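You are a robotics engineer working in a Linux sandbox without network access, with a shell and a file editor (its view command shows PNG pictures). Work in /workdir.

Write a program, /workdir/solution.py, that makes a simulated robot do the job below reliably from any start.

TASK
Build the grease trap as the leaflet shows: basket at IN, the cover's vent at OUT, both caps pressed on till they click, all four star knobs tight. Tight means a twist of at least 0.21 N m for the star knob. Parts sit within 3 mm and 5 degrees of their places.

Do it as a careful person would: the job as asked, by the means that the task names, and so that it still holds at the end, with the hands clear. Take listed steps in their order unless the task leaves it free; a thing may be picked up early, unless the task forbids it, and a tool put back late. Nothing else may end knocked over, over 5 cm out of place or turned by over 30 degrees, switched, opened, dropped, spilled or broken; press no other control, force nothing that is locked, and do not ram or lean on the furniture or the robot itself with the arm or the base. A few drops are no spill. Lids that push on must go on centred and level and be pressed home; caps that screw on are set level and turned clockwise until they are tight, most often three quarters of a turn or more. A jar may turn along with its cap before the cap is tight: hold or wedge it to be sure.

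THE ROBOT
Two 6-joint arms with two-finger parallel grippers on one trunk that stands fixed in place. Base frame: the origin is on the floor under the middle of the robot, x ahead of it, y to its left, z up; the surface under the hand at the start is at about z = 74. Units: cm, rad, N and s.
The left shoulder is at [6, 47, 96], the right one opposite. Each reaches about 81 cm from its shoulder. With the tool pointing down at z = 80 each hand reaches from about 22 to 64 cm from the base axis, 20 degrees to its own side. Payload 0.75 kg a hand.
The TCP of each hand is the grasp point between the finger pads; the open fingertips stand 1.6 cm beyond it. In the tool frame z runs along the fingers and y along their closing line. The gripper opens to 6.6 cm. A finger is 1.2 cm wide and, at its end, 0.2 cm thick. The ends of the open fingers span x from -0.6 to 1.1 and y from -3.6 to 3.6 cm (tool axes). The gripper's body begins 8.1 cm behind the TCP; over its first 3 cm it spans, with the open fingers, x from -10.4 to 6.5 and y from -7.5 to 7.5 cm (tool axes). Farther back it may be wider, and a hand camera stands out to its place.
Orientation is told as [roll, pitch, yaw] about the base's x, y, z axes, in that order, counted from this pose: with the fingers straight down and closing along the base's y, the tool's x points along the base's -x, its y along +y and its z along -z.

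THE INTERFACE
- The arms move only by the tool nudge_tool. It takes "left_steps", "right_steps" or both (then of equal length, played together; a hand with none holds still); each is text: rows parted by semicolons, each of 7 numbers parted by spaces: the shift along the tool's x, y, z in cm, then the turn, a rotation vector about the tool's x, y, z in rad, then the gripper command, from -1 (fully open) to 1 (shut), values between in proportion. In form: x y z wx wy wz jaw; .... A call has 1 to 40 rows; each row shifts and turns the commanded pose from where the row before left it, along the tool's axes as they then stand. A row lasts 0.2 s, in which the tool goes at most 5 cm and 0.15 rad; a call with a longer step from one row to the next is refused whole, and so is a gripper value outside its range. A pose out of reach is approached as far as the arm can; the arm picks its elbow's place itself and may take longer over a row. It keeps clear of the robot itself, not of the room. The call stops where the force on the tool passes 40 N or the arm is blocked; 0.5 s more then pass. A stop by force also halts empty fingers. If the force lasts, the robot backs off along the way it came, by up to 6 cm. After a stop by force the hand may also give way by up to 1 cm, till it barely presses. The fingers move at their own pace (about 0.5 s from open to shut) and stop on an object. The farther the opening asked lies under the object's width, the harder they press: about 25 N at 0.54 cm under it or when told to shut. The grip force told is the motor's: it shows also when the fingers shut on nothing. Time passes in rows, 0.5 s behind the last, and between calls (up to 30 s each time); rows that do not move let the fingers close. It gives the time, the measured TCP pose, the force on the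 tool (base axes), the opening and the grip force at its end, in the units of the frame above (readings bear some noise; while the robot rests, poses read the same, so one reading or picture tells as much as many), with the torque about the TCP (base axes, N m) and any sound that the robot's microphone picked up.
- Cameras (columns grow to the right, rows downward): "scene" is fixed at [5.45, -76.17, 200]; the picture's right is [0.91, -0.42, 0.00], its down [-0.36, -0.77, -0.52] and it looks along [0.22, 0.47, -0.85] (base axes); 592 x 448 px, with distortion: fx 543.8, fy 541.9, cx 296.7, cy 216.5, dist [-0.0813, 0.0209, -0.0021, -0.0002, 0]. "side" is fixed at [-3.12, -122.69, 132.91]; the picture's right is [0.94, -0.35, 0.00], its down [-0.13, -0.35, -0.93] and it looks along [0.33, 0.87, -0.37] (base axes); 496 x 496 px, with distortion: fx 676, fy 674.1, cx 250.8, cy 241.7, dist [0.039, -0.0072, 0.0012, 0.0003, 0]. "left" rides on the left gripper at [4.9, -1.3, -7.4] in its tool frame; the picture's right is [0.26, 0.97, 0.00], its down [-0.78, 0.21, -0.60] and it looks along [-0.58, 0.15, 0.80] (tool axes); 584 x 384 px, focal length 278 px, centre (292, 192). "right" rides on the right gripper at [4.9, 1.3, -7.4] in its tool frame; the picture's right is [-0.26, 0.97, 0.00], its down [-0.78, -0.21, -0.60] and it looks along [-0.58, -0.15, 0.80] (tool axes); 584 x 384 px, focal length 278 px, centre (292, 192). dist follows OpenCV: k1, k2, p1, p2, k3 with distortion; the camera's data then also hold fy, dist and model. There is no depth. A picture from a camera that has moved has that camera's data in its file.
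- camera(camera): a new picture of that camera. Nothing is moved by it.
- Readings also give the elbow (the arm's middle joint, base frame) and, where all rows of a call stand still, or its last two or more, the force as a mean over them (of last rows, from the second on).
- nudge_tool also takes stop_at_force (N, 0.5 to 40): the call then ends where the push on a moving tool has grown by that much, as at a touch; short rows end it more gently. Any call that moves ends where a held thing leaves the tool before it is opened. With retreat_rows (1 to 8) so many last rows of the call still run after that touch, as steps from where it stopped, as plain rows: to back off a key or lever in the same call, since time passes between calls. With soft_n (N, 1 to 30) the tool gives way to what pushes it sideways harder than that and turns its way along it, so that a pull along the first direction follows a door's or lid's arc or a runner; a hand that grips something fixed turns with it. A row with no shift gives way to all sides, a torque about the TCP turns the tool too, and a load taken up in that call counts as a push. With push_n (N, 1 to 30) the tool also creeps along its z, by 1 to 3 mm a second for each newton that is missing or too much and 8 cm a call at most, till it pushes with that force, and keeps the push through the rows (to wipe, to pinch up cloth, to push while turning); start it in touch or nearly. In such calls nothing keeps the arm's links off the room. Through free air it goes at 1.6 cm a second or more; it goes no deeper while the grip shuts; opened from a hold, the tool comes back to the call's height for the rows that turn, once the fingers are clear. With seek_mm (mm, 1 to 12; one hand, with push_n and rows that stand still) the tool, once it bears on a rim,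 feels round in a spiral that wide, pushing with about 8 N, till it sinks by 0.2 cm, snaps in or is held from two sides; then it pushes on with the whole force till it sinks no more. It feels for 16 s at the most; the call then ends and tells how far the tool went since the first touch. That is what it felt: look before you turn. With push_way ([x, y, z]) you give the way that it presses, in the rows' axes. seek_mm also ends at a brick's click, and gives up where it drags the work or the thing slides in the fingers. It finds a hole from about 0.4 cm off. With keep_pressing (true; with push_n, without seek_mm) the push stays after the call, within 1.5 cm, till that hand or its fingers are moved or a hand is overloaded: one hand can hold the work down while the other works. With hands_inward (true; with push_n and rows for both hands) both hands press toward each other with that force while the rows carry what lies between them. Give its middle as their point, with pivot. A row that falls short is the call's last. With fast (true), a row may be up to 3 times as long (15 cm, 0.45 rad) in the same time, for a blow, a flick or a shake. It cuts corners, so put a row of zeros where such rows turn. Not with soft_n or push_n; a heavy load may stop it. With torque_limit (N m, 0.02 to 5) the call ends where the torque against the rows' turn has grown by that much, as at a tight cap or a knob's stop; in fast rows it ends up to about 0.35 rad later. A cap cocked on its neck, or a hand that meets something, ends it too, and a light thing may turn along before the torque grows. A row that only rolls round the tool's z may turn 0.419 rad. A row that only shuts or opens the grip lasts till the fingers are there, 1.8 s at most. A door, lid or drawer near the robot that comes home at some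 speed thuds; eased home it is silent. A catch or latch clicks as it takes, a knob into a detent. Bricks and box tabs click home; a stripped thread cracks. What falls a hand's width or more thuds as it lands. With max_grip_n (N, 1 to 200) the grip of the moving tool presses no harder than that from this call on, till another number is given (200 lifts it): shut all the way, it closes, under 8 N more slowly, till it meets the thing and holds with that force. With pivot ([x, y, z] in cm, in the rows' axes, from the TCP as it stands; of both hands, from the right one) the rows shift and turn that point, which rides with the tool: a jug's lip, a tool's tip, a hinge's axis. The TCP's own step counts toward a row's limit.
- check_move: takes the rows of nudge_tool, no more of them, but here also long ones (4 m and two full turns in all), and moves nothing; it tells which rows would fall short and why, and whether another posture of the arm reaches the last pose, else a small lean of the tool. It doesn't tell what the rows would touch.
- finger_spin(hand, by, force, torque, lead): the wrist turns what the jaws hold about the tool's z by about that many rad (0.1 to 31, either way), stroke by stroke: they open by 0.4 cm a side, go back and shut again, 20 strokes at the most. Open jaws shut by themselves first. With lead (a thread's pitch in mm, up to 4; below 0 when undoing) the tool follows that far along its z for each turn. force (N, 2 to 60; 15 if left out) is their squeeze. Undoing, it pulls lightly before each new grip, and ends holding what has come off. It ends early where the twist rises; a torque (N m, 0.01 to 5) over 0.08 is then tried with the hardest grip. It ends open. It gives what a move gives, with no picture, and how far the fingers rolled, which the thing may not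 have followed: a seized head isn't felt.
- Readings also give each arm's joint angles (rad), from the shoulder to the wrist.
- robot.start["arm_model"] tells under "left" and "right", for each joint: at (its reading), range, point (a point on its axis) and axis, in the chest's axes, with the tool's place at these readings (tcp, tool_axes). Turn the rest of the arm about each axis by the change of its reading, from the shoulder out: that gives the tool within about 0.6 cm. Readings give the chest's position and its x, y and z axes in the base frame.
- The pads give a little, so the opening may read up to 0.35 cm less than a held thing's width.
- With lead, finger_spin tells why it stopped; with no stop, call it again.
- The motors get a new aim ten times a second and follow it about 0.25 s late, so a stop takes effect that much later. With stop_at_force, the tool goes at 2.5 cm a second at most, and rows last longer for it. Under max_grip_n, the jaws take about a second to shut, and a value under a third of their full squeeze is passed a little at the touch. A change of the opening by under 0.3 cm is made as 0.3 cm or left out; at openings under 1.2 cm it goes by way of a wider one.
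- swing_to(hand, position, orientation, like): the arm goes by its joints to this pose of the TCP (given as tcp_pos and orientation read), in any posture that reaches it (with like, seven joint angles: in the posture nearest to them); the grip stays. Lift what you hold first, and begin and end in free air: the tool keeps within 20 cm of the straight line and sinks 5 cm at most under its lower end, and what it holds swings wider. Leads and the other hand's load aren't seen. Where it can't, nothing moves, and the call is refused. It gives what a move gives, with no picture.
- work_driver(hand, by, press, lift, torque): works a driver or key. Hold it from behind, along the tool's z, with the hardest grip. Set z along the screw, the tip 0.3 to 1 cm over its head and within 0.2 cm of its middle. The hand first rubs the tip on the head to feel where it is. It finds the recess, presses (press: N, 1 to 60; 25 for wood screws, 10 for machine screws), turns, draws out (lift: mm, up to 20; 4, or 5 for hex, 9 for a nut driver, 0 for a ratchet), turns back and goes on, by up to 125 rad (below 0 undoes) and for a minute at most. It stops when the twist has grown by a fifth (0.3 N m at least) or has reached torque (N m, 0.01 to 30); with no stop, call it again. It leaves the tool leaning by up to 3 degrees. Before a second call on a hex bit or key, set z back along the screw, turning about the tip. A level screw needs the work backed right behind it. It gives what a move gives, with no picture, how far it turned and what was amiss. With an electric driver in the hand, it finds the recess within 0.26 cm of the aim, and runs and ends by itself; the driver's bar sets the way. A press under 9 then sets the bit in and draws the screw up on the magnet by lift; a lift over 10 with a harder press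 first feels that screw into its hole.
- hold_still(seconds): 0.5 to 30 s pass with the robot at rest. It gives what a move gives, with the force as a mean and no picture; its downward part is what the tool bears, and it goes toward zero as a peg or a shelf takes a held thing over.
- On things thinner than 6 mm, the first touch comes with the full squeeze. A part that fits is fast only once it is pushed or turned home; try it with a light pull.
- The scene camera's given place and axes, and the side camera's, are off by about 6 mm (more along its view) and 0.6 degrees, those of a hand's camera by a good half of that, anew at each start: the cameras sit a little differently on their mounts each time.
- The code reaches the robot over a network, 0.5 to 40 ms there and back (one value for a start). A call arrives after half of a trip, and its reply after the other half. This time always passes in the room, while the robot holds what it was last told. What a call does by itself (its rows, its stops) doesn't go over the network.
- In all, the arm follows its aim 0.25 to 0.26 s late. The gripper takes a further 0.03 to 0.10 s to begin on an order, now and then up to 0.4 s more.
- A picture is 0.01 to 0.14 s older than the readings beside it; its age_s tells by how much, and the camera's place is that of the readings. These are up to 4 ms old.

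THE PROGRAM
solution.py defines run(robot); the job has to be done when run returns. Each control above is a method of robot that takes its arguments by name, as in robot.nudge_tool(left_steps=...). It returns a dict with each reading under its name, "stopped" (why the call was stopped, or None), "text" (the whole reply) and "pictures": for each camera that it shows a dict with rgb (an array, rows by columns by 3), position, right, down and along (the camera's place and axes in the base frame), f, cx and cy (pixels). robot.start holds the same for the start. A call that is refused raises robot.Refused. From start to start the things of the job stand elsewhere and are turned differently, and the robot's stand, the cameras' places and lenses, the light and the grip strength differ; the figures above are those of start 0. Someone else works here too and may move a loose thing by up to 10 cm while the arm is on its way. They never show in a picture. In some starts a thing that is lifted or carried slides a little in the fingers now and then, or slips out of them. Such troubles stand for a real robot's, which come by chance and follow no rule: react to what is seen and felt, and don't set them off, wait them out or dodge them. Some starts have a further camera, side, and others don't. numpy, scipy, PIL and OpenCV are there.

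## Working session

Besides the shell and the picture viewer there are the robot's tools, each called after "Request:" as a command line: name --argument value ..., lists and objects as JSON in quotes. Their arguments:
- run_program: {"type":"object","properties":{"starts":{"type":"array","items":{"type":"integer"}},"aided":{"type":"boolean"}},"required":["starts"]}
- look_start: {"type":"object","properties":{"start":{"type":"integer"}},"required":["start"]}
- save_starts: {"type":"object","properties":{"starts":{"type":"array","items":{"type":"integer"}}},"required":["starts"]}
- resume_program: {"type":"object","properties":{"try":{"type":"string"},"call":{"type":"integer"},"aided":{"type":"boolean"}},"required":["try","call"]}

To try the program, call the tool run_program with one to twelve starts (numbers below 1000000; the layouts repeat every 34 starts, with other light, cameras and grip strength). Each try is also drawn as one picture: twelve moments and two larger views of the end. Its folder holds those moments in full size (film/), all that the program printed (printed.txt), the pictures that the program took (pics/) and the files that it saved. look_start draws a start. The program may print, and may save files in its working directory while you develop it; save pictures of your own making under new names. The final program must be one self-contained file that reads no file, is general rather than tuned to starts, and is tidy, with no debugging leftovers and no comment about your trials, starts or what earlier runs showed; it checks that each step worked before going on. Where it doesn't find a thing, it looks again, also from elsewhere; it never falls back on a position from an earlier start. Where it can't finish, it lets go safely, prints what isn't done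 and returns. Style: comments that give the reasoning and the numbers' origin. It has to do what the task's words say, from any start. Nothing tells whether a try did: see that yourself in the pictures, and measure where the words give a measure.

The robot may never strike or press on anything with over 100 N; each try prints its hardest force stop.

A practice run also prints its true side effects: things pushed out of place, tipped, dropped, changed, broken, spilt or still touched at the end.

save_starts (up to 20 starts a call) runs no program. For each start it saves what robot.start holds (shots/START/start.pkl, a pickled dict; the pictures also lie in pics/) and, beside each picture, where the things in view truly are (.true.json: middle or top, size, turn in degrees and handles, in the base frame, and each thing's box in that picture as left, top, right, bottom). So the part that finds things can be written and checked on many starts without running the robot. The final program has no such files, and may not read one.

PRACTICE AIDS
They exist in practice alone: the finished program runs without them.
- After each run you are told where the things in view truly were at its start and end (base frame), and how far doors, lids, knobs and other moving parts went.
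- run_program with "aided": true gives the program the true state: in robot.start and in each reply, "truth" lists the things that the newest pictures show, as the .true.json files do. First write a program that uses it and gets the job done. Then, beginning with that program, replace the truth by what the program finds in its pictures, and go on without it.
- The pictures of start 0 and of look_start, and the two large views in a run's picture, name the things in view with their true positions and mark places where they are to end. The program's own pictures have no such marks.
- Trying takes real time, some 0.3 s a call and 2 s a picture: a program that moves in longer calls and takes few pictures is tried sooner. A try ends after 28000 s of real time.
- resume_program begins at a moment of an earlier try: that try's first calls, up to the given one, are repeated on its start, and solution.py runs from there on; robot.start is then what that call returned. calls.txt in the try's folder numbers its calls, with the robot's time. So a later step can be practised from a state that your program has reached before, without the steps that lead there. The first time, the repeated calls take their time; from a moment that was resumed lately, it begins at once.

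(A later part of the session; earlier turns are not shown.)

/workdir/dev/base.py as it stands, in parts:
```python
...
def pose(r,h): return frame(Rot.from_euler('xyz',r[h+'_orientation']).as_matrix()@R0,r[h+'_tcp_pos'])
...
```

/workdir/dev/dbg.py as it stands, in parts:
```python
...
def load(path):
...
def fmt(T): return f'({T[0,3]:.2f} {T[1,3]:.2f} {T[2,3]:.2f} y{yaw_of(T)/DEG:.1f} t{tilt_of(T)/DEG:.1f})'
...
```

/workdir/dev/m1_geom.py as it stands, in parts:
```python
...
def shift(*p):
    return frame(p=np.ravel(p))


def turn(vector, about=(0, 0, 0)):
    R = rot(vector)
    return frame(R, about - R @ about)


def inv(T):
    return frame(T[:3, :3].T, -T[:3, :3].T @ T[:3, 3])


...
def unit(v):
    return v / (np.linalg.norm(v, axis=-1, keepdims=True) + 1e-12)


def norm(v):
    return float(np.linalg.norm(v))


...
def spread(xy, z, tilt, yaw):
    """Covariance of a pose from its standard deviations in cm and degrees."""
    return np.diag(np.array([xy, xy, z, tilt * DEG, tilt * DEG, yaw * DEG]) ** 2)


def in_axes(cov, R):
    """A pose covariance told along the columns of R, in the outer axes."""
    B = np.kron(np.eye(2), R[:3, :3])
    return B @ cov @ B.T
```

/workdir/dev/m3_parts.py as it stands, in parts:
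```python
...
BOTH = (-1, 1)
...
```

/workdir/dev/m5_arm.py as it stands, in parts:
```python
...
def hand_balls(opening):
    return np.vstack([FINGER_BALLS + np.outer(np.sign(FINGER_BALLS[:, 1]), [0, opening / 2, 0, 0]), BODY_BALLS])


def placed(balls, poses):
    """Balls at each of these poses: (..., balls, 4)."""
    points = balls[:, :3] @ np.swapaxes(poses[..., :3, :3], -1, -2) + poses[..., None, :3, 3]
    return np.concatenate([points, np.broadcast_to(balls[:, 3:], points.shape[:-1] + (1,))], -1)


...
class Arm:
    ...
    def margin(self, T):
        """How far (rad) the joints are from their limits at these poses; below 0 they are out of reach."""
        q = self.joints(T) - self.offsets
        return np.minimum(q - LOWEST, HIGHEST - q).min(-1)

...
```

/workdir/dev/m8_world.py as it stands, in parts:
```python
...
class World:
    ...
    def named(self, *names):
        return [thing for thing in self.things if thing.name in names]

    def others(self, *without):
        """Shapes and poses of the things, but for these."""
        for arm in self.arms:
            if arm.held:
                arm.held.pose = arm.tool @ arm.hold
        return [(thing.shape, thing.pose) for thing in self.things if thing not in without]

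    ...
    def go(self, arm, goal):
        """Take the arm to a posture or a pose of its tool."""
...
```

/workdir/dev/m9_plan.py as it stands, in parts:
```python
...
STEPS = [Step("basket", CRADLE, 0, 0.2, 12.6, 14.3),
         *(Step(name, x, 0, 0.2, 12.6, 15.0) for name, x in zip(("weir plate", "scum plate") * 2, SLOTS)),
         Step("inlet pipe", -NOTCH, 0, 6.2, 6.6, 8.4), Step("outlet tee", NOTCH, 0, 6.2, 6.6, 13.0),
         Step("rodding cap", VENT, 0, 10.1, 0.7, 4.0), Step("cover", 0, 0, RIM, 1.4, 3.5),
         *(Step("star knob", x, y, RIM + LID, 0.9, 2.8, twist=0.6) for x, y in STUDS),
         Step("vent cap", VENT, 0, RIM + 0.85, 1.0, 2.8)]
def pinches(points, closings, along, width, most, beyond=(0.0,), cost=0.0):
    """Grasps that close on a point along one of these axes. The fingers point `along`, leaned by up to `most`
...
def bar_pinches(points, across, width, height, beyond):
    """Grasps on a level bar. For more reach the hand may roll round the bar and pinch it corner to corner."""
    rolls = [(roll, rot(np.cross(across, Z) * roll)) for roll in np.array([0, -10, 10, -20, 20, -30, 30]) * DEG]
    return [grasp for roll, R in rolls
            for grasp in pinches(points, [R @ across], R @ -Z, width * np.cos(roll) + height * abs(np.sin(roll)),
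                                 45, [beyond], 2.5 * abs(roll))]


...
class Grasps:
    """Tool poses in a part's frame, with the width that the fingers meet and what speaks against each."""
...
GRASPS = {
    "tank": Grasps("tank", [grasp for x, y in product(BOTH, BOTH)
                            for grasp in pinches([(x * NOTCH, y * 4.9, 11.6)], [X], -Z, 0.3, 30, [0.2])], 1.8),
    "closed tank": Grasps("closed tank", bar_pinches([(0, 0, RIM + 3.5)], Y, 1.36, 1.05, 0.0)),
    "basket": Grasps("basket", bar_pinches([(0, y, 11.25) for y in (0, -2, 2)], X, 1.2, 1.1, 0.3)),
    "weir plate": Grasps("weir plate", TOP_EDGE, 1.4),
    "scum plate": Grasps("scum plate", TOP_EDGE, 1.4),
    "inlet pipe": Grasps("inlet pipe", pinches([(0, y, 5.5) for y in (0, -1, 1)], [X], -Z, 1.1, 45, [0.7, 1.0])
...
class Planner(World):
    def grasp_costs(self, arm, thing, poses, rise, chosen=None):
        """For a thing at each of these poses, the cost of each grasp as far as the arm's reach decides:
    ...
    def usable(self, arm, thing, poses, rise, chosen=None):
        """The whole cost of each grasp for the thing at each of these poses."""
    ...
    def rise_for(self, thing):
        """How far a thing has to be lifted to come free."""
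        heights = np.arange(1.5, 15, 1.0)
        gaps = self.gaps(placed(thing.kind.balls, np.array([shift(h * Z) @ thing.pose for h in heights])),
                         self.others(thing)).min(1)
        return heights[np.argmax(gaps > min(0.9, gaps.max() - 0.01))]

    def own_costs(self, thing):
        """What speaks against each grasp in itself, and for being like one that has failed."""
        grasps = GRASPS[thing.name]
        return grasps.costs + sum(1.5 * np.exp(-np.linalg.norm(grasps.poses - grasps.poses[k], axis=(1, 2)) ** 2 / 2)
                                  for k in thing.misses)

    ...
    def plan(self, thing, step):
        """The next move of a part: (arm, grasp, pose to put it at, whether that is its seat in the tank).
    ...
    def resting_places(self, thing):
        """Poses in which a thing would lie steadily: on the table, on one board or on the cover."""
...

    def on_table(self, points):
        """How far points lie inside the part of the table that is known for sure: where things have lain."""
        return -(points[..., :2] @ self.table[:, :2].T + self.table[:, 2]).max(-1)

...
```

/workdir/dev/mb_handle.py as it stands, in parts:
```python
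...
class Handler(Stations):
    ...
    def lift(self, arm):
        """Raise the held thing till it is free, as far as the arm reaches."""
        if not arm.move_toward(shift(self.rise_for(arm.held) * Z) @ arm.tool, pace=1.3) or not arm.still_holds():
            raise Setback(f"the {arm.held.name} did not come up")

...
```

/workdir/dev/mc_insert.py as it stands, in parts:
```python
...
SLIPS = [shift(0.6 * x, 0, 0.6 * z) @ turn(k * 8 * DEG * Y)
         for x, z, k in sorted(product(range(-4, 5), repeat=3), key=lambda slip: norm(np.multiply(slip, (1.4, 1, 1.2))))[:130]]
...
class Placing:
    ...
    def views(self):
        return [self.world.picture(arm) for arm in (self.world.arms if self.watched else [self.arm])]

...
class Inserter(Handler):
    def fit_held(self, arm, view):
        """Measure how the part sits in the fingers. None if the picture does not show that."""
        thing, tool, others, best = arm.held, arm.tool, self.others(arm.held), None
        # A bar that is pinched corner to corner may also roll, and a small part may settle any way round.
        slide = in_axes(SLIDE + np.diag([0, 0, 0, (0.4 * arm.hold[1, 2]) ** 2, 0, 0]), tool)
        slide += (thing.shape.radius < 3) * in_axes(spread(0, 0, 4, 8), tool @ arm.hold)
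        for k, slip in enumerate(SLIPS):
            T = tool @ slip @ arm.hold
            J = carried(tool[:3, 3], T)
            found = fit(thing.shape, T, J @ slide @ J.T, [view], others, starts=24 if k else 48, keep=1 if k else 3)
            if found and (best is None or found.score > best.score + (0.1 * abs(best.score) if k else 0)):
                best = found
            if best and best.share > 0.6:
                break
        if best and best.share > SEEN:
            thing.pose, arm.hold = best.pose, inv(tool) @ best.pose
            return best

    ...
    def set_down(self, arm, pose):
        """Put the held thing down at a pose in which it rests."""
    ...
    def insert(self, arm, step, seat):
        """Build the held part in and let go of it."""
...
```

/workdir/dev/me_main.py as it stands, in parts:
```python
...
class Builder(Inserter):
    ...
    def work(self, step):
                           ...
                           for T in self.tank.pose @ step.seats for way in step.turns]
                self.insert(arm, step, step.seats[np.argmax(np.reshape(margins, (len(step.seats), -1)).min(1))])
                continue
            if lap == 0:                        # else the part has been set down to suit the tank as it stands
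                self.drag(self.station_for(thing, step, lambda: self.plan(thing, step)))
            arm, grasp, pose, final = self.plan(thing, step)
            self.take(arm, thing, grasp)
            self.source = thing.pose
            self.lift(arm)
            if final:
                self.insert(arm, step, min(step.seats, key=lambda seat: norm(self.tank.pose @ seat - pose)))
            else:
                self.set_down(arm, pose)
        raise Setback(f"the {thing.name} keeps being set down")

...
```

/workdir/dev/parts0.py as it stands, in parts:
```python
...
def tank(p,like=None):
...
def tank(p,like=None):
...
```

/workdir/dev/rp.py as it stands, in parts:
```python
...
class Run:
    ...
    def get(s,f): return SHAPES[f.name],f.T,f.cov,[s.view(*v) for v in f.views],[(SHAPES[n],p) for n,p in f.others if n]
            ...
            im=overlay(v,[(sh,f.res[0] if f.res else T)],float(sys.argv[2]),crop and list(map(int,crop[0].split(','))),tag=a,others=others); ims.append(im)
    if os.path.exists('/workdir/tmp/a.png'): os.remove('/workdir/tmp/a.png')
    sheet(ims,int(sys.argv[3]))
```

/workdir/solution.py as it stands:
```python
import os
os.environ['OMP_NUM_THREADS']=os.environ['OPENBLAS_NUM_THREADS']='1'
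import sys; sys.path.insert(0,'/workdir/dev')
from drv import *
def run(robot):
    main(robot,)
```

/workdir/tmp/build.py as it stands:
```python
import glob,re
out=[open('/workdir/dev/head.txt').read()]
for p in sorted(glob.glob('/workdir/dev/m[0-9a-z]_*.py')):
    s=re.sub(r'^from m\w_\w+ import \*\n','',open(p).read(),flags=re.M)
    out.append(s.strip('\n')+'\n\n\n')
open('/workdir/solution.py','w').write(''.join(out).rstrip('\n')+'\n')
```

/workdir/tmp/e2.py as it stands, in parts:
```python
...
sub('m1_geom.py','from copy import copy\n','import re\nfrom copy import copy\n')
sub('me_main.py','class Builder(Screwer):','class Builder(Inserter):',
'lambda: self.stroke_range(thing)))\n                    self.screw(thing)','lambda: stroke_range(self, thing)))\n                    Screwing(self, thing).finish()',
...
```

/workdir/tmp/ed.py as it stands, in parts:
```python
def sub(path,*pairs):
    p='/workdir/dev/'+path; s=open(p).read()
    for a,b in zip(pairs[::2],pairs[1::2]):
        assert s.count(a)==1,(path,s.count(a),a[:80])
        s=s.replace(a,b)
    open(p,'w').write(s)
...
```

```bash
cd /workdir && cat tmp/t51.py | head -12; python tmp/t51.py 039 | cut -c1-150 | head -40; grep -h "click \|PRESS" runs/039*/out.txt | grep -v preclick | cut -c1-60 | head -20
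```

```text
import re,glob,sys
for d in sorted(glob.glob('/workdir/runs/'+sys.argv[1]+'*')):
    print('##',d[-8:]); cur=None; fr=[]
    for l in open(d+'/out.txt'):
        if 'SCREW' in l: print(l.strip()); fr=[]
        if re.search(r' wrench$',l.strip()): cur=[]
        m=re.search(r'twist (\S+) (\S+)',l)
        if m: (cur if cur is not None else fr).append(m[1][1:]+'/'+m[2])
        m=re.search(r'knob \(.*\[\(\[.*\], (\S+)\)\]',l)
        if m: yaw=m[1]
        if 'wrenched' in l:
            if fr: print('  fr',' '.join(fr)); fr=[]
## start120
469 === SCREW left range 325
  fr .13/2.7 .01/2.7 .10/2.79 .11/2.7 .06/2.79 .07/2.82 .09/2.7
   0.33 91.0 .40/2.7 .44/2.7
594 === SCREW left range 325
672 === SCREW left range 325
   0.33 -127.0 .31/2.82 .38/2.82 .31/2.82 .31/2.82 .16/2.79 .13/2.76 .21/2.73 .41/2.73 .51/2.73
755 === SCREW left range 325
  fr .09/2.7 .11/2.73 .06/2.82 .06/2.7 .11/2.82 .07/2.76 .12/2.7
   0.33 -67.0 .18/2.79 .06/2.76 .16/2.73 .42/2.73 .43/2.73
888 === SCREW right range 325
  fr .07/2.76 .12/2.79 .10/2.7 .15/2.73 .11/2.82 .14/2.7 0.00/2.73
   0.34 -138.0 .19/2.79 .12/2.76 .15/2.73 .29/2.7 .34/2.7 .35/2.7 .44/2.7 .47/2.73
## start121
## start122
447 === SCREW left range 325
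  fr .10/2.73 .09/2.82 .09/2.73 .13/2.82 .09/2.82 .09/2.73 .14/2.82
   0.35 155.0 .24/2.85 .26/2.85 .29/2.85 .28/2.82 .22/2.82 .08/2.76 .27/2.76 .39/2.73 .38/2.73 .51/2.76
567 === SCREW left range 325
  fr .08/2.79 .09/2.73 .02/2.82 .08/2.82 .15/2.73 .10/2.82 .10/2.82
   0.31 8.0 .20/2.85 .23/2.85 .31/2.85 .24/2.85 .22/2.82 .17/2.79 .19/2.76 .30/2.73 .39/2.73 .40/2.73 .42/2.76
760 === SCREW left range 325
  fr .10/2.73 .10/2.82 .05/2.82 .13/2.73 .09/2.82 .14/2.79 .13/2.73
   0.33 114.0 .23/2.82 .15/2.79 .12/2.76 .31/2.73 .38/2.73 .41/2.73 .44/2.73
924 === SCREW left range 325
960 === SCREW left range 325
  fr .13/2.82 .09/2.73 .11/2.82 .11/2.82
   0.33 154.0 .26/2.85 .25/2.85 .26/2.85 .25/2.85 .26/2.85 .22/2.82 .26/2.79 .15/2.76 .29/2.73 .36/2.73 .33/2.73 .41/2.73 .47/2.73
## start123
478 === SCREW left range 325
  fr .09/2.82 .07/2.71 .09/2.74 .10/2.81 .13/2.71 .16/2.76 .06/2.82
   0.32 -146.0 .24/2.82 .32/2.82 .44/2.82 .38/2.82
625 === SCREW right range 325
  fr .09/2.82 .12/2.71 .08/2.74 .11/2.81 .11/2.71 .12/2.81 .10/2.81
   0.33 -67.0 .28/2.82 .33/2.82 .35/2.82 .47/2.82 .41/2.83
747 === SCREW left range 325
  fr .09/2.81 .13/2.78 .11/2.71 .11/2.81 .11/2.78 .09/2.71 .15/2.81
   0.37 -42.0 .15/2.82 .18/2.8 .12/2.77 .10/2.72 .24/2.71 .24/2.71 .27/2.71 .29/2.71 .31/2.71 .35/2.71 .36/2.71 .46/2.72 .51/2.72
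915 === SCREW left range 325
  fr .11/2.77 .09/2.78 .13/2.71 .09/2.81 .10/2.81 .11/2.71 .13/2.8
365   click True [ 2.2 -3.  -3.3] (32.70 9.25 86.36 y87.2 t1
1000   click True [ 3.1 -4.2 -1.8] (29.64 5.29 89.74 y109.7 
373   click True [ 1.2 -1.2 -2.8] (40.24 -9.47 86.98 y133.8 
1054   click True [ 1.  -1.4  0.7] (44.47 6.49 89.72 y25.8 t
397   click True [ 3.8 -6.7 -2.7] (39.75 -7.88 86.52 y-88.0 
1028   click True [ 7.4 -8.1 -2.3] (42.84 6.37 90.09 y123.7 
355   click True [ 0.3 -1.7 -4.4] (47.96 -6.87 86.61 y125.3 
985   click True [ 0.3  0.7 -5.5] (33.69 1.93 89.35 y4.0 t12
414   click True [-0.7 -0.6 -3.8] (53.07 0.11 86.98 y142.1 t
984   click True [ 0.4 -1.8 -5.8] (39.75 2.65 90.18 y139.2 t
365   click True [ 2.5 -2.1 -2.2] (33.72 5.91 86.49 y87.4 t1
945   click True [-0.2  1.6 -8.6] (34.58 1.96 89.93 y117.5 t
403   click True [ 3.  -3.7 -0.2] (34.31 -5.35 86.69 y-90.5 
1010   click True [ 1.4 -2.7 -6.8] (29.51 6.74 90.00 y123.2 
```

```bash
cd /workdir && cp -r dev tmp/dev_bak6 && cat tmp/ed.py && cat > tmp/e1.py <<'EOF'
import sys; sys.path.insert(0,'/workdir/tmp')
from ed import *
sub('mc_insert.py','''        slide += (thing.shape.radius < 3) * in_axes(spread(0, 0, 4, 8), tool @ arm.hold)
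        for k, slip in enumerate(SLIPS):
            T = tool @ slip @ arm.hold
''','''        slide += (thing.shape.radius < 3) * in_axes(spread(0, 0, 4, 8), tool @ arm.hold)
        up = arm.hold[:3, 2]
        rolls = np.outer((0, 1, 0.5) if abs(up[1]) > 0.15 else 0, np.arcsin(up[1]) * unit(np.cross(Y, up)))
        for k, (slip, roll) in enumerate(product(SLIPS[:len(SLIPS) // len(rolls)], rolls)):
            T = tool @ slip @ turn(roll) @ arm.hold
''')
sub('mc_insert.py','''        # A bar that is pinched corner to corner may also roll, and a small part may settle any way round.
''','''        # A bar that is pinched corner to corner may also roll till it lies flat; a small part may settle any way round.
''')
sub('me_main.py','''                self.lift(arm)
                self.go(arm, shift(4 * Z) @ self.source @ inv(arm.hold))
                if put_back:
                    self.set_down(arm, self.source)
''','''                self.lift(arm)
                place = self.place_near(arm, self.source)
                self.go(arm, shift(4 * Z) @ place @ inv(arm.hold))
                if put_back:
                    self.set_down(arm, place)
''')
sub('m9_plan.py','''    def on_table(self, points):''','''    def place_near(self, arm, wanted):
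        """Where to set the held thing down: as wanted, unless it has shifted in the fingers too far for that."""
        def spare(poses):
            tools = poses @ inv(arm.hold)
            gaps = self.gaps(placed(hand_balls(arm.opening + 1.4), tools), self.others(arm.held)).min(-1)
            return np.min([arm.margin(tools), arm.margin(shift(3 * Z) @ tools), gaps], 0)

        if "plate" in arm.held.name or spare(wanted[None])[0] > -0.08:
            return wanted
        places = self.resting_places(arm.held)
        ways = np.linalg.norm((places - wanted)[:, :3] * [5, 5, 5, 1], axis=(1, 2))
        places = places[np.argsort(ways)[:1500]]
        return places[np.argmax(np.minimum(spare(places), 0.2))] if len(places) else wanted

    def on_table(self, points):''')
sub('m9_plan.py','''    "basket": Grasps("basket", bar_pinches([(0, y, 11.25) for y in (0, -2, 2)], X, 1.2, 1.1, 0.3)),
''','''    "basket": Grasps("basket", bar_pinches([(0, y, 11.25) for y in (0, -2, 2)], X, 1.2, 1.1, 0.3)
                     + pinches([(0, s * 5.35, 8.0) for s in BOTH], [Y], -Z, 0.3, 135, [0.6], 0.5)),
''')
EOF
python tmp/e1.py && cat > tmp/t70.py <<'EOF'
import sys; sys.path.insert(0,'/workdir/dev')
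from rp import *
from dbg import load
import dbg
R=Run('039_start121')
import pickle
w=load(R.d+'/ck_86.pkl')
f=[f for f in R.fits if f.n==87][0]; sh,T,cov,views,others=R.get(f)
arm=w.right; w.others(); print(fmt(arm.tool),fmt(T),fmt(arm.held.pose))
t=time.time(); r=w.fit_held(arm,views[0]); print(r and (fmt(r.pose),r.share,r.count),time.time()-t, arm.hold[:3,2])
t=time.time(); p=w.place_near(arm,w.source); print(fmt(p),time.time()-t)
st=STEPS[0]; print([arm.margin(np.array([T, shift(st.clear * Z) @ T]) @ inv(arm.hold)) for T in w.tank.pose@st.seats])
print(len(GRASPS['basket'].poses))
w=load(R.d+'/ck_128.pkl'); b=w.named('basket')[0]; print(fmt(b.pose))
for dx in (0,-2,-4,-6):
  b.pose=shift(dx*X)@b.pose if dx==0 else shift(-2*X)@b.pose
  if dx==-6: b.pose=shift(0.8*Z)@b.pose
  try:
    t=time.time(); a,g,pose,final=w.plan(b,STEPS[0]); print(fmt(b.pose),a.name,g,GRASPS['basket'].poses[g][:3,2:].T,fmt(pose),final,time.time()-t)
  except Setback as e: print(e)
EOF
grep -n "def load" -A8 dev/dbg.py | cut -c1-200; export OMP_NUM_THREADS=1; python tmp/t70.py
```

```text
def sub(path,*pairs):
    p='/workdir/dev/'+path; s=open(p).read()
    for a,b in zip(pairs[::2],pairs[1::2]):
        assert s.count(a)==1,(path,s.count(a),a[:80])
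        s=s.replace(a,b)
    open(p,'w').write(s)
def cut(path,a,b,new):
    """Replace from the start of a up to (not including) b; b=None: to the end."""
    p='/workdir/dev/'+path; s=open(p).read()
    assert s.count(a)==1,(path,s.count(a),a); i=s.index(a); j=len(s) if b is None else s.index(b,i+1)
    open(p,'w').write(s[:i]+new+s[j:])
31:def load(path):
32-    class Up(pickle.Unpickler):
33-        def persistent_load(s,p): return P[0] if p[0]=='r' else (m7_find.KINDS if p[0]=='k' else m3_parts.SHAPES)[p[1]]
34-    w=Up(open(path,'rb')).load()
35-    from copy import copy
36-    for t in w.things: t.__dict__.setdefault('misses',[]); t.__dict__.setdefault('clicked',False); t.__dict__.setdefault('built_in',t.seat is not None)
37-    for a in w.arms: a.__dict__.setdefault('clicked',False)
38-    if not hasattr(w,'pieces'):
39-        w.pieces=[]; w.tank.kind=copy(w.tank.kind)
(70.90 -42.42 87.20 y-70.6 t146.9) (70.99 -42.38 75.83 y11.8 t0.6) (71.02 -42.52 75.73 y11.7 t0.6)
('(76.36 -39.92 76.78 y12.4 t29.1)', np.float64(0.6042280359217533), 161) 0.5040221214294434 [-0.17 -0.02 -0.99]
(60.83 -41.85 74.80 y90.0 t0.0) 0.6092965602874756
[array([0.4 , 0.28]), array([0.63, 0.61])]
572
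(77.07 -41.10 74.00 y13.8 t0.1)
no grasp reaches the basket and its place
no grasp reaches the basket and its place
(73.07 -41.10 74.00 y13.8 t0.1) right 467 [[ 0.5  -0.13 -0.86]
 [-0.15  0.04 11.51]] (60.83 -41.85 74.80 y90.0 t0.0) False 1.066255807876587
(71.07 -41.10 74.80 y13.8 t0.1) right 472 [[ 0.48  0.26 -0.84]
 [-0.14 -0.08 11.5 ]] (43.26 -14.91 74.47 y-91.6 t0.2) True 1.0822701454162598
```

```bash
cd /workdir && cat > tmp/t71.py <<'EOF'
import sys; sys.path.insert(0,'/workdir/dev')
from rp import *
from dbg import load
R=Run('039_start121')
w=load(R.d+'/ck_128.pkl'); b=w.named('basket')[0]; G=GRASPS['basket']
k=np.flatnonzero(G.widths<0.5); print(fmt(w.named('rack')[0].pose), w.rise_for(b))
print(np.degrees(np.arctan2(G.poses[k,0,2],-G.poses[k,2,2]))[:13])
c=w.grasp_costs(w.right,b,b.pose[None],w.rise_for(b),k)[0]; print(c[:13]); print(w.usable(w.right,b,b.pose[None],w.rise_for(b),k)[0][:13])
EOF
export OMP_NUM_THREADS=1; python tmp/t71.py
```

```text
(55.17 -34.30 74.00 y-85.2 t0.0) 1.5
[ 90.   82.5  82.5  75.   75.   67.5  67.5  60.   60.   52.5 -52.5 -60.  -60. ]
[ inf  inf  inf  inf  inf  inf  inf  inf  inf 1.29  inf  inf  inf]
[ inf  inf  inf  inf  inf  inf  inf  inf  inf 1.29  inf  inf  inf]
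```

```bash
cd /workdir && cat >> tmp/t71.py <<'EOF'
own=w.own_costs(b); takes={a:w.usable(a,b,b.pose[None],1.5)[0]+own for a in w.arms}; print(np.sort(takes[w.right])[:4])
goals=w.tank.pose@STEPS[0].seats
puts={a:1.5*w.usable(a,b,goals,14.3).min(0)+own for a in w.arms}; print([np.sort(p)[:3] for p in puts.values()])
P=w.resting_places(b); print(len(P)); print(sorted({(round(p[0,3]),round(p[1,3])) for p in P}))
ch=np.flatnonzero(np.isfinite(takes[w.right])); c=w.grasp_costs(w.right,b,P,3.0,ch).min(1); print(np.isfinite(c).sum())
print([ (fmt(P[k]),w.usable(w.right,b,P[[k]],3.0,ch)[0]) for k in np.argsort(c)[:6]])
print([w.usable(w.right,b,P[[k]],3.0,ch)[0].min() for k in np.argsort(c)[:200]].count(np.inf))
EOF
export OMP_NUM_THREADS=1; python tmp/t71.py | tail -n +5 | cut -c1-900
```

```text
[1.79  inf  inf  inf]
[array([inf, inf, inf]), array([0.04, 0.04, 0.07])]
66
[(55, 12), (58, -42), (58, -12), (58, -9), (58, -6), (58, -3), (58, 0), (58, 3), (58, 6), (58, 9), (58, 12), (61, -42), (61, -15), (61, -12), (61, -9), (61, -6), (61, -3), (61, 0), (61, 3), (61, 6), (61, 9), (61, 12), (64, -42)]
16
[('(61.00 -9.00 74.00 y0.0 t0.0)', array([inf])), ('(58.00 -6.00 74.00 y0.0 t0.0)', array([inf])), ('(61.00 -12.00 74.00 y0.0 t0.0)', array([inf])), ('(58.00 -9.00 74.00 y0.0 t0.0)', array([inf])), ('(58.00 -12.00 74.00 y0.0 t0.0)', array([inf])), ('(61.00 -6.00 74.00 y0.0 t0.0)', array([inf]))]
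66
```

```bash
cd /workdir && python tmp/build.py && python -m pyflakes solution.py 2>&1 | head; wc solution.py; awk 'length>120' solution.py | wc -l; time python -c "import solution"
```

```text
python3.13: No module named pyflakes
  2548  17206 136649 solution.py
16
real	0m1.471s
user	0m2.202s
sys	0m0.095s
```

Request:
run_program --starts '[155,162,163,164,165,166,167,168,169]'

```text
start 155: the program ran to its end; ended at 2284 s after 1050 calls; force stops 0; side effects: none; picture: runs/040_start155/film.png
truly, at the start (base frame, cm): grease trap tank middle [49.7, -3.7, 81.2], turned -1.0 degrees; strainer basket middle [70.8, -43.4, 80.7], turned -169.0 degrees; weir plate middle [61.6, -23.7, 80.9], turned -85.0 degrees; scum plate middle [62.2, -30.9, 80.9], turned -85.0 degrees; weir plate middle [61.9, -27.3, 80.9], turned -85.0 degrees; scum plate middle [62.5, -34.5, 80.9], turned -85.0 degrees; inlet pipe middle [45.3, -27.5, 79.2], turned -85.0 degrees; outlet tee middle [47.6, -35.6, 77.6], turned 139.0 degrees; grease trap cover middle [69.8, 32.7, 76.8], turned 171.0 degrees; rodding cap middle [45.9, 23.7, 75.9], turned -177.0 degrees; star knob middle [53.8, 48.6, 74.8], turned -11.0 degrees; star knob middle [47.5, 47.5, 74.8], turned 97.0 degrees; star knob middle [47.5, 34.4, 75.6], turned 180.0 degrees; star knob middle [41.3, 34.4, 75.6], turned 180.0 degrees; vent cap middle [46.3, 15.2, 75.3], turned 66.0 degrees; lid board middle [55.0, 30.0, 74.4], turned -90.0 degrees
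truly, at the end (base frame, cm): grease trap tank middle [44.6, -7.2, 81.2], turned 99.0 degrees; strainer basket middle [45.9, -15.7, 80.3], turned 99.0 degrees; weir plate middle [44.3, -5.3, 80.5], turned -81.0 degrees; scum plate middle [43.8, -2.5, 80.5], turned -81.0 degrees; weir plate middle [45.3, -11.2, 80.5], turned -81.0 degrees; scum plate middle [44.8, -8.3, 80.5], turned -81.0 degrees; inlet pipe middle [46.7, -19.9, 83.6], turned -81.0 degrees; outlet tee middle [42.8, 4.4, 81.2], turned 99.0 degrees; grease trap cover middle [44.6, -7.1, 89.0], turned 100.0 degrees; rodding cap middle [43.1, 2.4, 85.4], turned 103.0 degrees; star knob middle [37.4, -18.4, 88.3], turned 67.0 degrees; star knob middle [51.8, 4.1, 88.3], turned -175.0 degrees; star knob middle [34.3, 1.3, 88.3], turned 87.0 degrees; star knob middle [55.0, -15.6, 88.3], turned -21.0 degrees; vent cap middle [43.0, 2.3, 88.7], turned 75.0 degrees
star knob: the star knob is no longer where it was
The grease trap is built.

start 162: the program ran to its end; ended at 2021 s after 912 calls; force stops 0; side effects: none; picture: runs/040_start162/film.png
truly, at the start (base frame, cm): grease trap tank middle [49.2, -0.5, 81.2], turned 13.0 degrees; strainer basket middle [58.7, -41.0, 80.7], turned -153.0 degrees; weir plate middle [51.1, -18.7, 80.9], turned -92.0 degrees; scum plate middle [50.9, -25.9, 80.9], turned -92.0 degrees; weir plate middle [51.0, -22.3, 80.9], turned -92.0 degrees; scum plate middle [50.8, -29.5, 80.9], turned -92.0 degrees; inlet pipe middle [34.6, -20.6, 79.2], turned -92.0 degrees; outlet tee middle [33.6, -32.1, 80.4], turned -119.0 degrees; grease trap cover middle [52.2, 39.1, 76.8], turned -88.0 degrees; rodding cap middle [34.9, 30.5, 75.9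], turned -43.0 degrees; star knob middle [37.0, 54.6, 74.8], turned 141.0 degrees; star knob middle [30.0, 54.2, 74.8], turned -113.0 degrees; star knob middle [37.9, 40.9, 75.6], turned -179.0 degrees; star knob middle [31.7, 40.8, 75.6], turned -179.0 degrees; vent cap middle [37.9, 24.8, 75.6], turned 99.0 degrees; trap parts board middle [43.3, -28.9, 79.1], turned -92.0 degrees
truly, at the end (base frame, cm): grease trap tank middle [39.1, 6.2, 81.2], turned 170.0 degrees; strainer basket middle [47.6, 4.6, 80.3], turned 170.0 degrees; weir plate middle [43.0, 5.4, 80.5], turned 170.0 degrees; scum plate middle [34.4, 7.0, 80.5], turned 170.0 degrees; weir plate middle [37.2, 6.4, 80.5], turned 170.0 degrees; scum plate middle [40.1, 5.9, 80.5], turned 170.0 degrees; inlet pipe middle [51.8, 3.9, 83.6], turned 170.0 degrees; outlet tee middle [27.5, 8.2, 81.2], turned 169.0 degrees; grease trap cover middle [39.0, 6.1, 89.0], turned 170.0 degrees; rodding cap middle [29.6, 7.8, 85.4], turned -160.0 degrees; star knob middle [27.6, -0.8, 88.3], turned 39.0 degrees; star knob middle [30.8, 16.7, 88.3], turned 169.0 degrees; star knob middle [50.5, 13.1, 88.3], turned -13.0 degrees; star knob middle [47.3, -4.4, 88.3], turned 15.0 degrees; vent cap middle [29.6, 7.7, 88.7], turned -16.0 degrees
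The grease trap is built.

start 163: the program ran to its end; ended at 2368 s after 1054 calls; force stops 0; side effects: none; picture: runs/040_start163/film.png
truly, at the start (base frame, cm): grease trap tank middle [57.8, 2.7, 81.2], turned 111.0 degrees; strainer basket middle [60.3, -39.5, 80.7], turned 71.0 degrees; weir plate middle [64.1, -18.7, 80.9], turned -94.0 degrees; scum plate middle [63.6, -25.9, 80.9], turned -94.0 degrees; weir plate middle [63.9, -22.3, 80.9], turned -94.0 degrees; scum plate middle [63.3, -29.5, 80.9], turned -94.0 degrees; inlet pipe middle [47.5, -20.0, 79.2], turned -94.0 degrees; outlet tee middle [40.5, -36.9, 77.1], turned 152.0 degrees; grease trap cover middle [65.0, 36.0, 76.8], turned 1.0 degrees; rodding cap middle [42.5, 30.5, 75.9], turned 180.0 degrees; star knob middle [39.8, 54.6, 74.8], turned 146.0 degrees; star knob middle [41.3, 46.0, 75.6], turned 180.0 degrees; star knob middle [47.5, 39.4, 75.6], turned 180.0 degrees; star knob middle [39.2, 37.8, 75.6], turned -37.0 degrees; vent cap middle [44.5, 24.0, 75.6], turned 180.0 degrees; lid board middle [55.0, 35.0, 74.4], turned -90.0 degrees
truly, at the end (base frame, cm): grease trap tank middle [49.0, 3.9, 81.2], turned 122.0 degrees; strainer basket middle [53.6, -3.4, 80.3], turned -59.0 degrees; weir plate middle [48.0, 5.3, 80.5], turned 122.0 degrees; scum plate middle [46.6, 7.9, 80.5], turned 122.0 degrees; weir plate middle [51.1, 0.4, 80.5], turned 122.0 degrees; scum plate middle [49.7, 3.0, 80.5], turned 122.0 degrees; inlet pipe middle [55.8, -7.1, 83.6], turned 121.0 degrees; outlet tee middle [42.9, 13.8, 81.2], turned 121.0 degrees; grease trap cover middle [48.9, 3.9, 89.0], turned 122.0 degrees; rodding cap middle [44.0, 12.0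, 85.4], turned 58.0 degrees; star knob middle [46.7, -9.3, 88.3], turned -30.0 degrees; star knob middle [61.8, 0.0, 88.3], turned -61.0 degrees; star knob middle [51.4, 17.1, 88.3], turned 97.0 degrees; star knob middle [36.2, 7.8, 88.3], turned -66.0 degrees; vent cap middle [43.8, 12.1, 88.7], turned 106.0 degrees
The grease trap is built.

start 164: the program ran to its end; ended at 2391 s after 1110 calls; force stops 0; side effects: none; picture: runs/040_start164/film.png
truly, at the start (base frame, cm): grease trap tank middle [46.0, -9.1, 81.2], turned 82.0 degrees; strainer basket middle [56.8, -47.1, 80.7], turned -139.0 degrees; weir plate middle [52.5, -28.4, 80.9], turned -90.0 degrees; scum plate middle [52.5, -35.6, 80.9], turned -90.0 degrees; weir plate middle [52.5, -32.0, 80.9], turned -90.0 degrees; scum plate middle [52.5, -39.2, 80.9], turned -90.0 degrees; inlet pipe middle [36.0, -30.9, 79.2], turned -90.0 degrees; outlet tee middle [40.1, -52.7, 77.1], turned -41.0 degrees; grease trap cover middle [50.5, 25.0, 76.8], turned -90.0 degrees; rodding cap middle [26.6, 19.1, 75.8], turned 91.0 degrees; star knob middle [45.1, 43.6, 74.8], turned 27.0 degrees; star knob middle [31.9, 37.9, 75.6], turned -120.0 degrees; star knob middle [37.5, 29.4, 75.6], turned 180.0 degrees; star knob middle [31.3, 29.4, 75.6], turned 180.0 degrees; vent cap middle [34.5, 14.0, 75.6], turned 180.0 degrees; lid board middle [45.0, 25.0, 74.4], turned -90.0 degrees
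truly, at the end (base frame, cm): grease trap tank middle [39.0, -5.8, 81.2], turned 127.0 degrees; strainer basket middle [44.2, -12.6, 80.3], turned 127.0 degrees; weir plate middle [41.4, -8.9, 80.5], turned 127.0 degrees; scum plate middle [36.2, -1.9, 80.5], turned 127.0 degrees; weir plate middle [38.0, -4.3, 80.5], turned 127.0 degrees; scum plate middle [39.7, -6.6, 80.5], turned 127.0 degrees; inlet pipe middle [46.7, -16.1, 83.6], turned 127.0 degrees; outlet tee middle [31.9, 3.6, 81.2], turned 127.0 degrees; grease trap cover middle [38.8, -5.8, 89.0], turned 127.0 degrees; rodding cap middle [33.2, 1.9, 85.4], turned -104.0 degrees; star knob middle [25.8, -3.1, 88.3], turned -149.0 degrees; star knob middle [52.1, -8.4, 88.3], turned 4.0 degrees; star knob middle [37.8, -19.1, 88.3], turned -35.0 degrees; star knob middle [40.1, 7.6, 88.3], turned -171.0 degrees; vent cap middle [33.1, 1.9, 88.7], turned -34.0 degrees
rodding cap: the fingers missed the rodding cap: they stand 0.0 cm apart
rodding cap: the fingers missed the rodding cap: they stand 0.0 cm apart
rodding cap: the fingers missed the rodding cap: they stand 0.0 cm apart
rodding cap: the fingers missed the rodding cap: they stand 0.0 cm apart
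rodding cap: the fingers missed the rodding cap: they stand 0.0 cm apart
The grease trap is built.

start 165: the program ran to its end; ended at 2231 s after 1051 calls; force stops 0; side effects: none; picture: runs/040_start165/film.png
truly, at the start (base frame, cm): grease trap tank middle [43.8, -2.3, 81.2], turned 100.0 degrees; strainer basket middle [57.3, -48.1, 80.6], turned -120.0 degrees; weir plate middle [57.5, -23.4, 80.9], turned -90.0 degrees; scum plate middle [57.5, -30.6, 80.9], turned -90.0 degrees; weir plate middle [57.5, -27.0, 80.9], turned -90.0 degrees; scum plate middle [57.5, -34.2, 80.9], turned -90.0 degrees; inlet pipe middle [41.0, -25.9, 79.2], turned -90.0 degrees; outlet tee middle [33.3, -55.6, 76.3], turned -15.0 degrees; grease trap cover middle [55.5, 30.0, 76.8], turned -90.0 degrees; rodding cap middle [34.7, 21.5, 75.9], turned -4.0 degrees; star knob middle [45.3, 48.9, 74.8], turned -92.0 degrees; star knob middle [36.8, 49.1, 74.8], turned 45.0 degrees; star knob middle [42.5, 34.4, 75.6], turned 180.0 degrees; star knob middle [33.3, 32.8, 75.2], turned -116.0 degrees; vent cap middle [39.5, 19.0, 75.6], turned 180.0 degrees; lid board middle [50.0, 30.0, 74.4], turned -90.0 degrees
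truly, at the end (base frame, cm): grease trap tank middle [45.3, -3.2, 81.2], turned 126.0 degrees; strainer basket middle [50.4, -10.1, 80.3], turned 126.0 degrees; weir plate middle [47.8, -6.4, 80.5], turned 126.0 degrees; scum plate middle [42.5, 0.6, 80.5], turned 126.0 degrees; weir plate middle [44.3, -1.7, 80.5], turned 126.0 degrees; scum plate middle [45.9, -4.0, 80.5], turned 126.0 degrees; outlet tee middle [38.4, 6.3, 81.2], turned 126.0 degrees; grease trap cover middle [45.4, -3.2, 89.0], turned 126.0 degrees; rodding cap middle [39.6, 4.6, 85.4], turned -107.0 degrees; star knob middle [46.5, 10.1, 88.3], turned 152.0 degrees; star knob middle [44.0, -16.5, 88.3], turned -86.0 degrees; star knob middle [58.4, -6.0, 88.3], turned -24.0 degrees; star knob middle [32.2, -0.4, 88.3], turned -89.0 degrees; vent cap middle [39.7, 4.6, 88.7], turned 96.0 degrees
star knob: the fingers missed the star knob: they stand 0.0 cm apart
The grease trap is built.

start 166: the program ran to its end; ended at 1783 s after 838 calls; force stops 7, the hardest at 50 N; side effects: gt lid is still touched; gt knob0 is still touched; picture: runs/040_start166/film.png
truly, at the start (base frame, cm): grease trap tank middle [53.0, -2.3, 81.2], turned -27.0 degrees; strainer basket middle [60.2, -42.4, 80.7], turned 114.0 degrees; weir plate middle [62.5, -23.4, 80.9], turned -90.0 degrees; scum plate middle [62.5, -30.6, 80.9], turned -90.0 degrees; weir plate middle [62.5, -27.0, 80.9], turned -90.0 degrees; scum plate middle [62.5, -34.2, 80.9], turned -90.0 degrees; inlet pipe middle [46.0, -25.9, 79.2], turned -90.0 degrees; outlet tee middle [41.0, -32.9, 77.7], turned 90.0 degrees; grease trap cover middle [59.7, 29.4, 76.8], turned -90.0 degrees; rodding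 cap middle [41.7, 24.9, 75.9], turned -180.0 degrees; star knob middle [48.9, 49.9, 74.8], turned 101.0 degrees; star knob middle [41.4, 49.5, 74.8], turned 162.0 degrees; star knob middle [46.7, 33.8, 75.6], turned -180.0 degrees; star knob middle [41.8, 37.2, 75.6], turned -25.0 degrees; vent cap middle [39.0, 15.3, 75.4], turned 12.0 degrees; lid board middle [54.2, 29.4, 74.4], turned -90.0 degrees
truly, at the end (base frame, cm): grease trap tank middle [55.9, 31.2, 82.0], turned 133.0 degrees; strainer basket middle [61.8, 25.0, 81.1], turned 133.0 degrees; weir plate middle [54.7, 32.5, 81.3], turned -47.0 degrees; scum plate middle [52.7, 34.6, 81.3], turned -47.0 degrees; weir plate middle [58.6, 28.2, 81.3], turned -47.0 degrees; scum plate middle [56.7, 30.4, 81.3], turned -47.0 degrees; inlet pipe middle [64.6, 21.8, 84.4], turned -48.0 degrees; outlet tee middle [47.9, 39.9, 82.0], turned 133.0 degrees; grease trap cover middle [55.9, 31.2, 89.8], turned 132.0 degrees; rodding cap middle [49.4, 38.3, 86.2], turned 26.0 degrees; star knob middle [55.7, 44.6, 89.7], turned 69.0 degrees; star knob middle [56.1, 17.9, 89.1], turned 74.0 degrees; star knob middle [43.9, 39.9, 75.6], turned -172.0 degrees; star knob middle [69.2, 29.9, 89.1], turned 8.0 degrees; vent cap middle [36.8, 17.1, 75.2], turned 52.0 degrees; lid board middle [54.2, 29.5, 74.4], turned -90.0 degrees
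star knob: the star knob is no longer where it was
star knob: the star knob is not seen in the fingers
star knob: the left arm was stopped: stopped in row 16 (left hand): the force on the tool passed its limit at 43 N (the readings are from after the stop); the commanded pose is now the measured one
star knob: the left arm was stopped: stopped in row 7 (left hand): the force on the tool passed its limit at 50 N (the readings are from after the stop); the commanded pose is now the measured one
star knob: the left arm was stopped: stopped in row 6 (left hand): the force on the tool passed its limit at 49 N (the readings are from after the stop); the commanded pose is now the measured one
star knob: the left arm was stopped: stopped in row 6 (left hand): the force on the tool passed its limit at 49 N (the readings are from after the stop); the commanded pose is now the measured one
star knob: the left arm was stopped: stopped in row 7 (left hand): the force on the tool passed its limit at 44 N (the readings are from after the stop); the commanded pose is now the measured one
star knob: the left arm was stopped: stopped in row 7 (left hand): the force on the tool passed its limit at 46 N (the readings are from after the stop); the commanded pose is now the measured one
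Given up: 7 tries were in vain. Not done: star knob, star knob, vent cap.
the left arm stays where it is: the left arm was stopped: stopped in row 7 (left hand): the force on the tool passed its limit at 47 N (the readings are from after the stop); the commanded pose is now the measured one

start 167: the program ran to its end; ended at 2308 s after 1100 calls; force stops 0; side effects: gt knob1 is still touched; picture: runs/040_start167/film.png
truly, at the start (base frame, cm): grease trap tank middle [54.2, -5.2, 81.2], turned -86.0 degrees; strainer basket middle [72.5, -42.8, 80.5], turned 149.0 degrees; weir plate middle [61.3, -23.1, 80.9], turned -89.0 degrees; scum plate middle [61.4, -30.3, 80.9], turned -89.0 degrees; weir plate middle [61.3, -26.7, 80.9], turned -89.0 degrees; scum plate middle [61.4, -33.9, 80.9], turned -89.0 degrees; inlet pipe middle [44.8, -25.8, 79.2], turned -89.0 degrees; outlet tee middle [45.1, -55.0, 76.3], turned -42.0 degrees; grease trap cover middle [69.0, 27.9, 76.8], turned 107.0 degrees; rodding cap middle [40.5, 25.3, 75.9], turned 76.0 degrees; star knob middle [48.3, 47.0, 74.8], turned 42.0 degrees; star knob middle [38.3, 42.0, 75.2], turned -96.0 degrees; star knob middle [46.9, 37.7, 75.6], turned 106.0 degrees; star knob middle [40.1, 36.4, 75.6], turned 50.0 degrees; vent cap middle [44.5, 19.0, 75.6], turned 180.0 degrees; lid board middle [55.0, 30.0, 74.4], turned -90.0 degrees
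truly, at the end (base frame, cm): grease trap tank middle [51.4, -10.6, 81.2], turned 155.0 degrees; strainer basket middle [59.3, -14.2, 80.3], turned -26.0 degrees; weir plate middle [49.9, -9.8, 80.5], turned 155.0 degrees; scum plate middle [47.3, -8.5, 80.5], turned 155.0 degrees; weir plate middle [55.1, -12.2, 80.5], turned 155.0 degrees; scum plate middle [52.5, -11.0, 80.5], turned 155.0 degrees; inlet pipe middle [63.1, -16.1, 83.6], turned 155.0 degrees; outlet tee middle [40.9, -5.5, 81.2], turned 156.0 degrees; grease trap cover middle [51.5, -10.7, 89.0], turned 155.0 degrees; rodding cap middle [42.8, -6.4, 85.4], turned -144.0 degrees; star knob middle [56.7, -22.9, 88.3], turned -151.0 degrees; star knob middle [35.9, 1.9, 89.5], turned 121.0 degrees; star knob middle [46.2, 1.7, 88.3], turned 66.0 degrees; star knob middle [64.3, -6.9, 88.3], turned 120.0 degrees; vent cap middle [44.5, 19.0, 75.6], turned 180.0 degrees; lid board middle [55.0, 30.0, 74.4], turned -90.0 degrees
star knob: the tank is no longer where it was
star knob: the tank is no longer where it was
star knob: the left arm does not reach that far
star knob: the tank is no longer where it was
star knob: the left arm does not reach that far
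star knob: the tank is no longer where it was
star knob: the left arm does not reach that far
Given up: 7 tries were in vain. Not done: star knob, vent cap.
the left arm stays where it is: the left arm does not reach that far

start 168: the program ran to its end; ended at 2148 s after 983 calls; force stops 0; side effects: none; picture: runs/040_start168/film.png
truly, at the start (base frame, cm): grease trap tank middle [42.0, -7.7, 81.2], turned -27.0 degrees; strainer basket middle [49.0, -47.7, 80.7], turned -98.0 degrees; weir plate middle [52.5, -28.4, 80.9], turned -90.0 degrees; scum plate middle [52.5, -35.6, 80.9], turned -90.0 degrees; weir plate middle [52.5, -32.0, 80.9], turned -90.0 degrees; scum plate middle [52.5, -39.2, 80.9], turned -90.0 degrees; inlet pipe middle [36.0, -30.9, 79.2], turned -90.0 degrees; outlet tee middle [36.1, -50.7, 77.7], turned -25.0 degrees; grease trap cover middle [50.5, 25.0, 76.8], turned -90.0 degrees; rodding cap middle [33.7, 17.2, 75.9], turned -56.0 degrees; star knob middle [40.6, 44.2, 74.8], turned 167.0 degrees; star knob middle [30.0, 40.0, 75.1], turned -56.0 degrees; star knob middle [36.4, 27.0, 75.6], turned 40.0 degrees; star knob middle [31.3, 29.4, 75.6], turned 180.0 degrees; vent cap middle [35.1, 11.4, 75.6], turned 89.0 degrees; lid board middle [45.0, 25.0, 74.4], turned -90.0 degrees
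truly, at the end (base frame, cm): grease trap tank middle [39.5, -6.8, 81.2], turned 123.0 degrees; strainer basket middle [44.3, -14.0, 80.3], turned 123.0 degrees; weir plate middle [41.8, -10.1, 80.5], turned 123.0 degrees; scum plate middle [36.9, -2.8, 80.5], turned -57.0 degrees; weir plate middle [38.4, -5.3, 80.5], turned 123.0 degrees; scum plate middle [40.1, -7.7, 80.5], turned 123.0 degrees; inlet pipe middle [46.5, -17.6, 83.6], turned 123.0 degrees; outlet tee middle [33.2, 3.1, 81.2], turned 123.0 degrees; grease trap cover middle [39.6, -6.8, 89.0], turned 123.0 degrees; rodding cap middle [34.4, 1.4, 85.4], turned 140.0 degrees; star knob middle [37.4, -20.0, 88.3], turned -63.0 degrees; star knob middle [26.6, -3.1, 88.3], turned 118.0 degrees; star knob middle [41.6, 6.5, 88.3], turned 121.0 degrees; star knob middle [52.4, -10.4, 88.3], turned -35.0 degrees; vent cap middle [34.5, 1.3, 88.7], turned 31.0 degrees
The grease trap is built.

start 169: the program ran to its end; ended at 2105 s after 957 calls; force stops 0; side effects: none; picture: runs/040_start169/film.png
truly, at the start (base frame, cm): grease trap tank middle [43.0, 1.2, 81.2], turned 32.0 degrees; strainer basket middle [49.7, -41.7, 80.7], turned 127.0 degrees; weir plate middle [52.5, -18.4, 80.9], turned -90.0 degrees; scum plate middle [52.5, -25.6, 80.9], turned -90.0 degrees; weir plate middle [52.5, -22.0, 80.9], turned -90.0 degrees; scum plate middle [52.5, -29.2, 80.9], turned -90.0 degrees; inlet pipe middle [36.0, -20.9, 79.2], turned -90.0 degrees; outlet tee middle [33.8, -44.0, 77.1], turned -113.0 degrees; grease trap cover middle [50.5, 35.0, 76.8], turned -90.0 degrees; rodding cap middle [28.1, 29.9, 75.6], turned -168.0 degrees; star knob middle [36.4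, 48.3, 75.6], turned -37.0 degrees; star knob middle [31.3, 46.0, 75.6], turned -180.0 degrees; star knob middle [36.9, 37.6, 75.6], turned -123.0 degrees; star knob middle [31.3, 39.4, 75.6], turned -180.0 degrees; vent cap middle [30.3, 22.2, 75.6], turned 3.0 degrees; trap parts board middle [45.0, -28.9, 79.1], turned -90.0 degrees
truly, at the end (base frame, cm): grease trap tank middle [40.8, 0.5, 81.2], turned 138.0 degrees; strainer basket middle [47.2, -5.1, 80.3], turned -42.0 degrees; weir plate middle [43.8, -2.2, 80.5], turned 138.0 degrees; scum plate middle [37.2, 3.5, 80.5], turned 138.0 degrees; weir plate middle [39.4, 1.6, 80.5], turned 138.0 degrees; scum plate middle [41.6, -0.2, 80.5], turned 138.0 degrees; inlet pipe middle [50.4, -8.0, 83.6], turned 138.0 degrees; outlet tee middle [32.1, 8.3, 81.2], turned 138.0 degrees; grease trap cover middle [40.8, 0.6, 89.0], turned 138.0 degrees; rodding cap middle [33.7, 6.9, 85.4], turned -150.0 degrees; star knob middle [54.2, 0.5, 88.3], turned 76.0 degrees; star knob middle [27.4, 0.4, 88.3], turned 45.0 degrees; star knob middle [42.4, -12.8, 88.3], turned 46.0 degrees; star knob middle [39.3, 13.8, 88.3], turned 110.0 degrees; vent cap middle [33.7, 7.0, 88.7], turned -69.0 degrees
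The grease trap is built.
```

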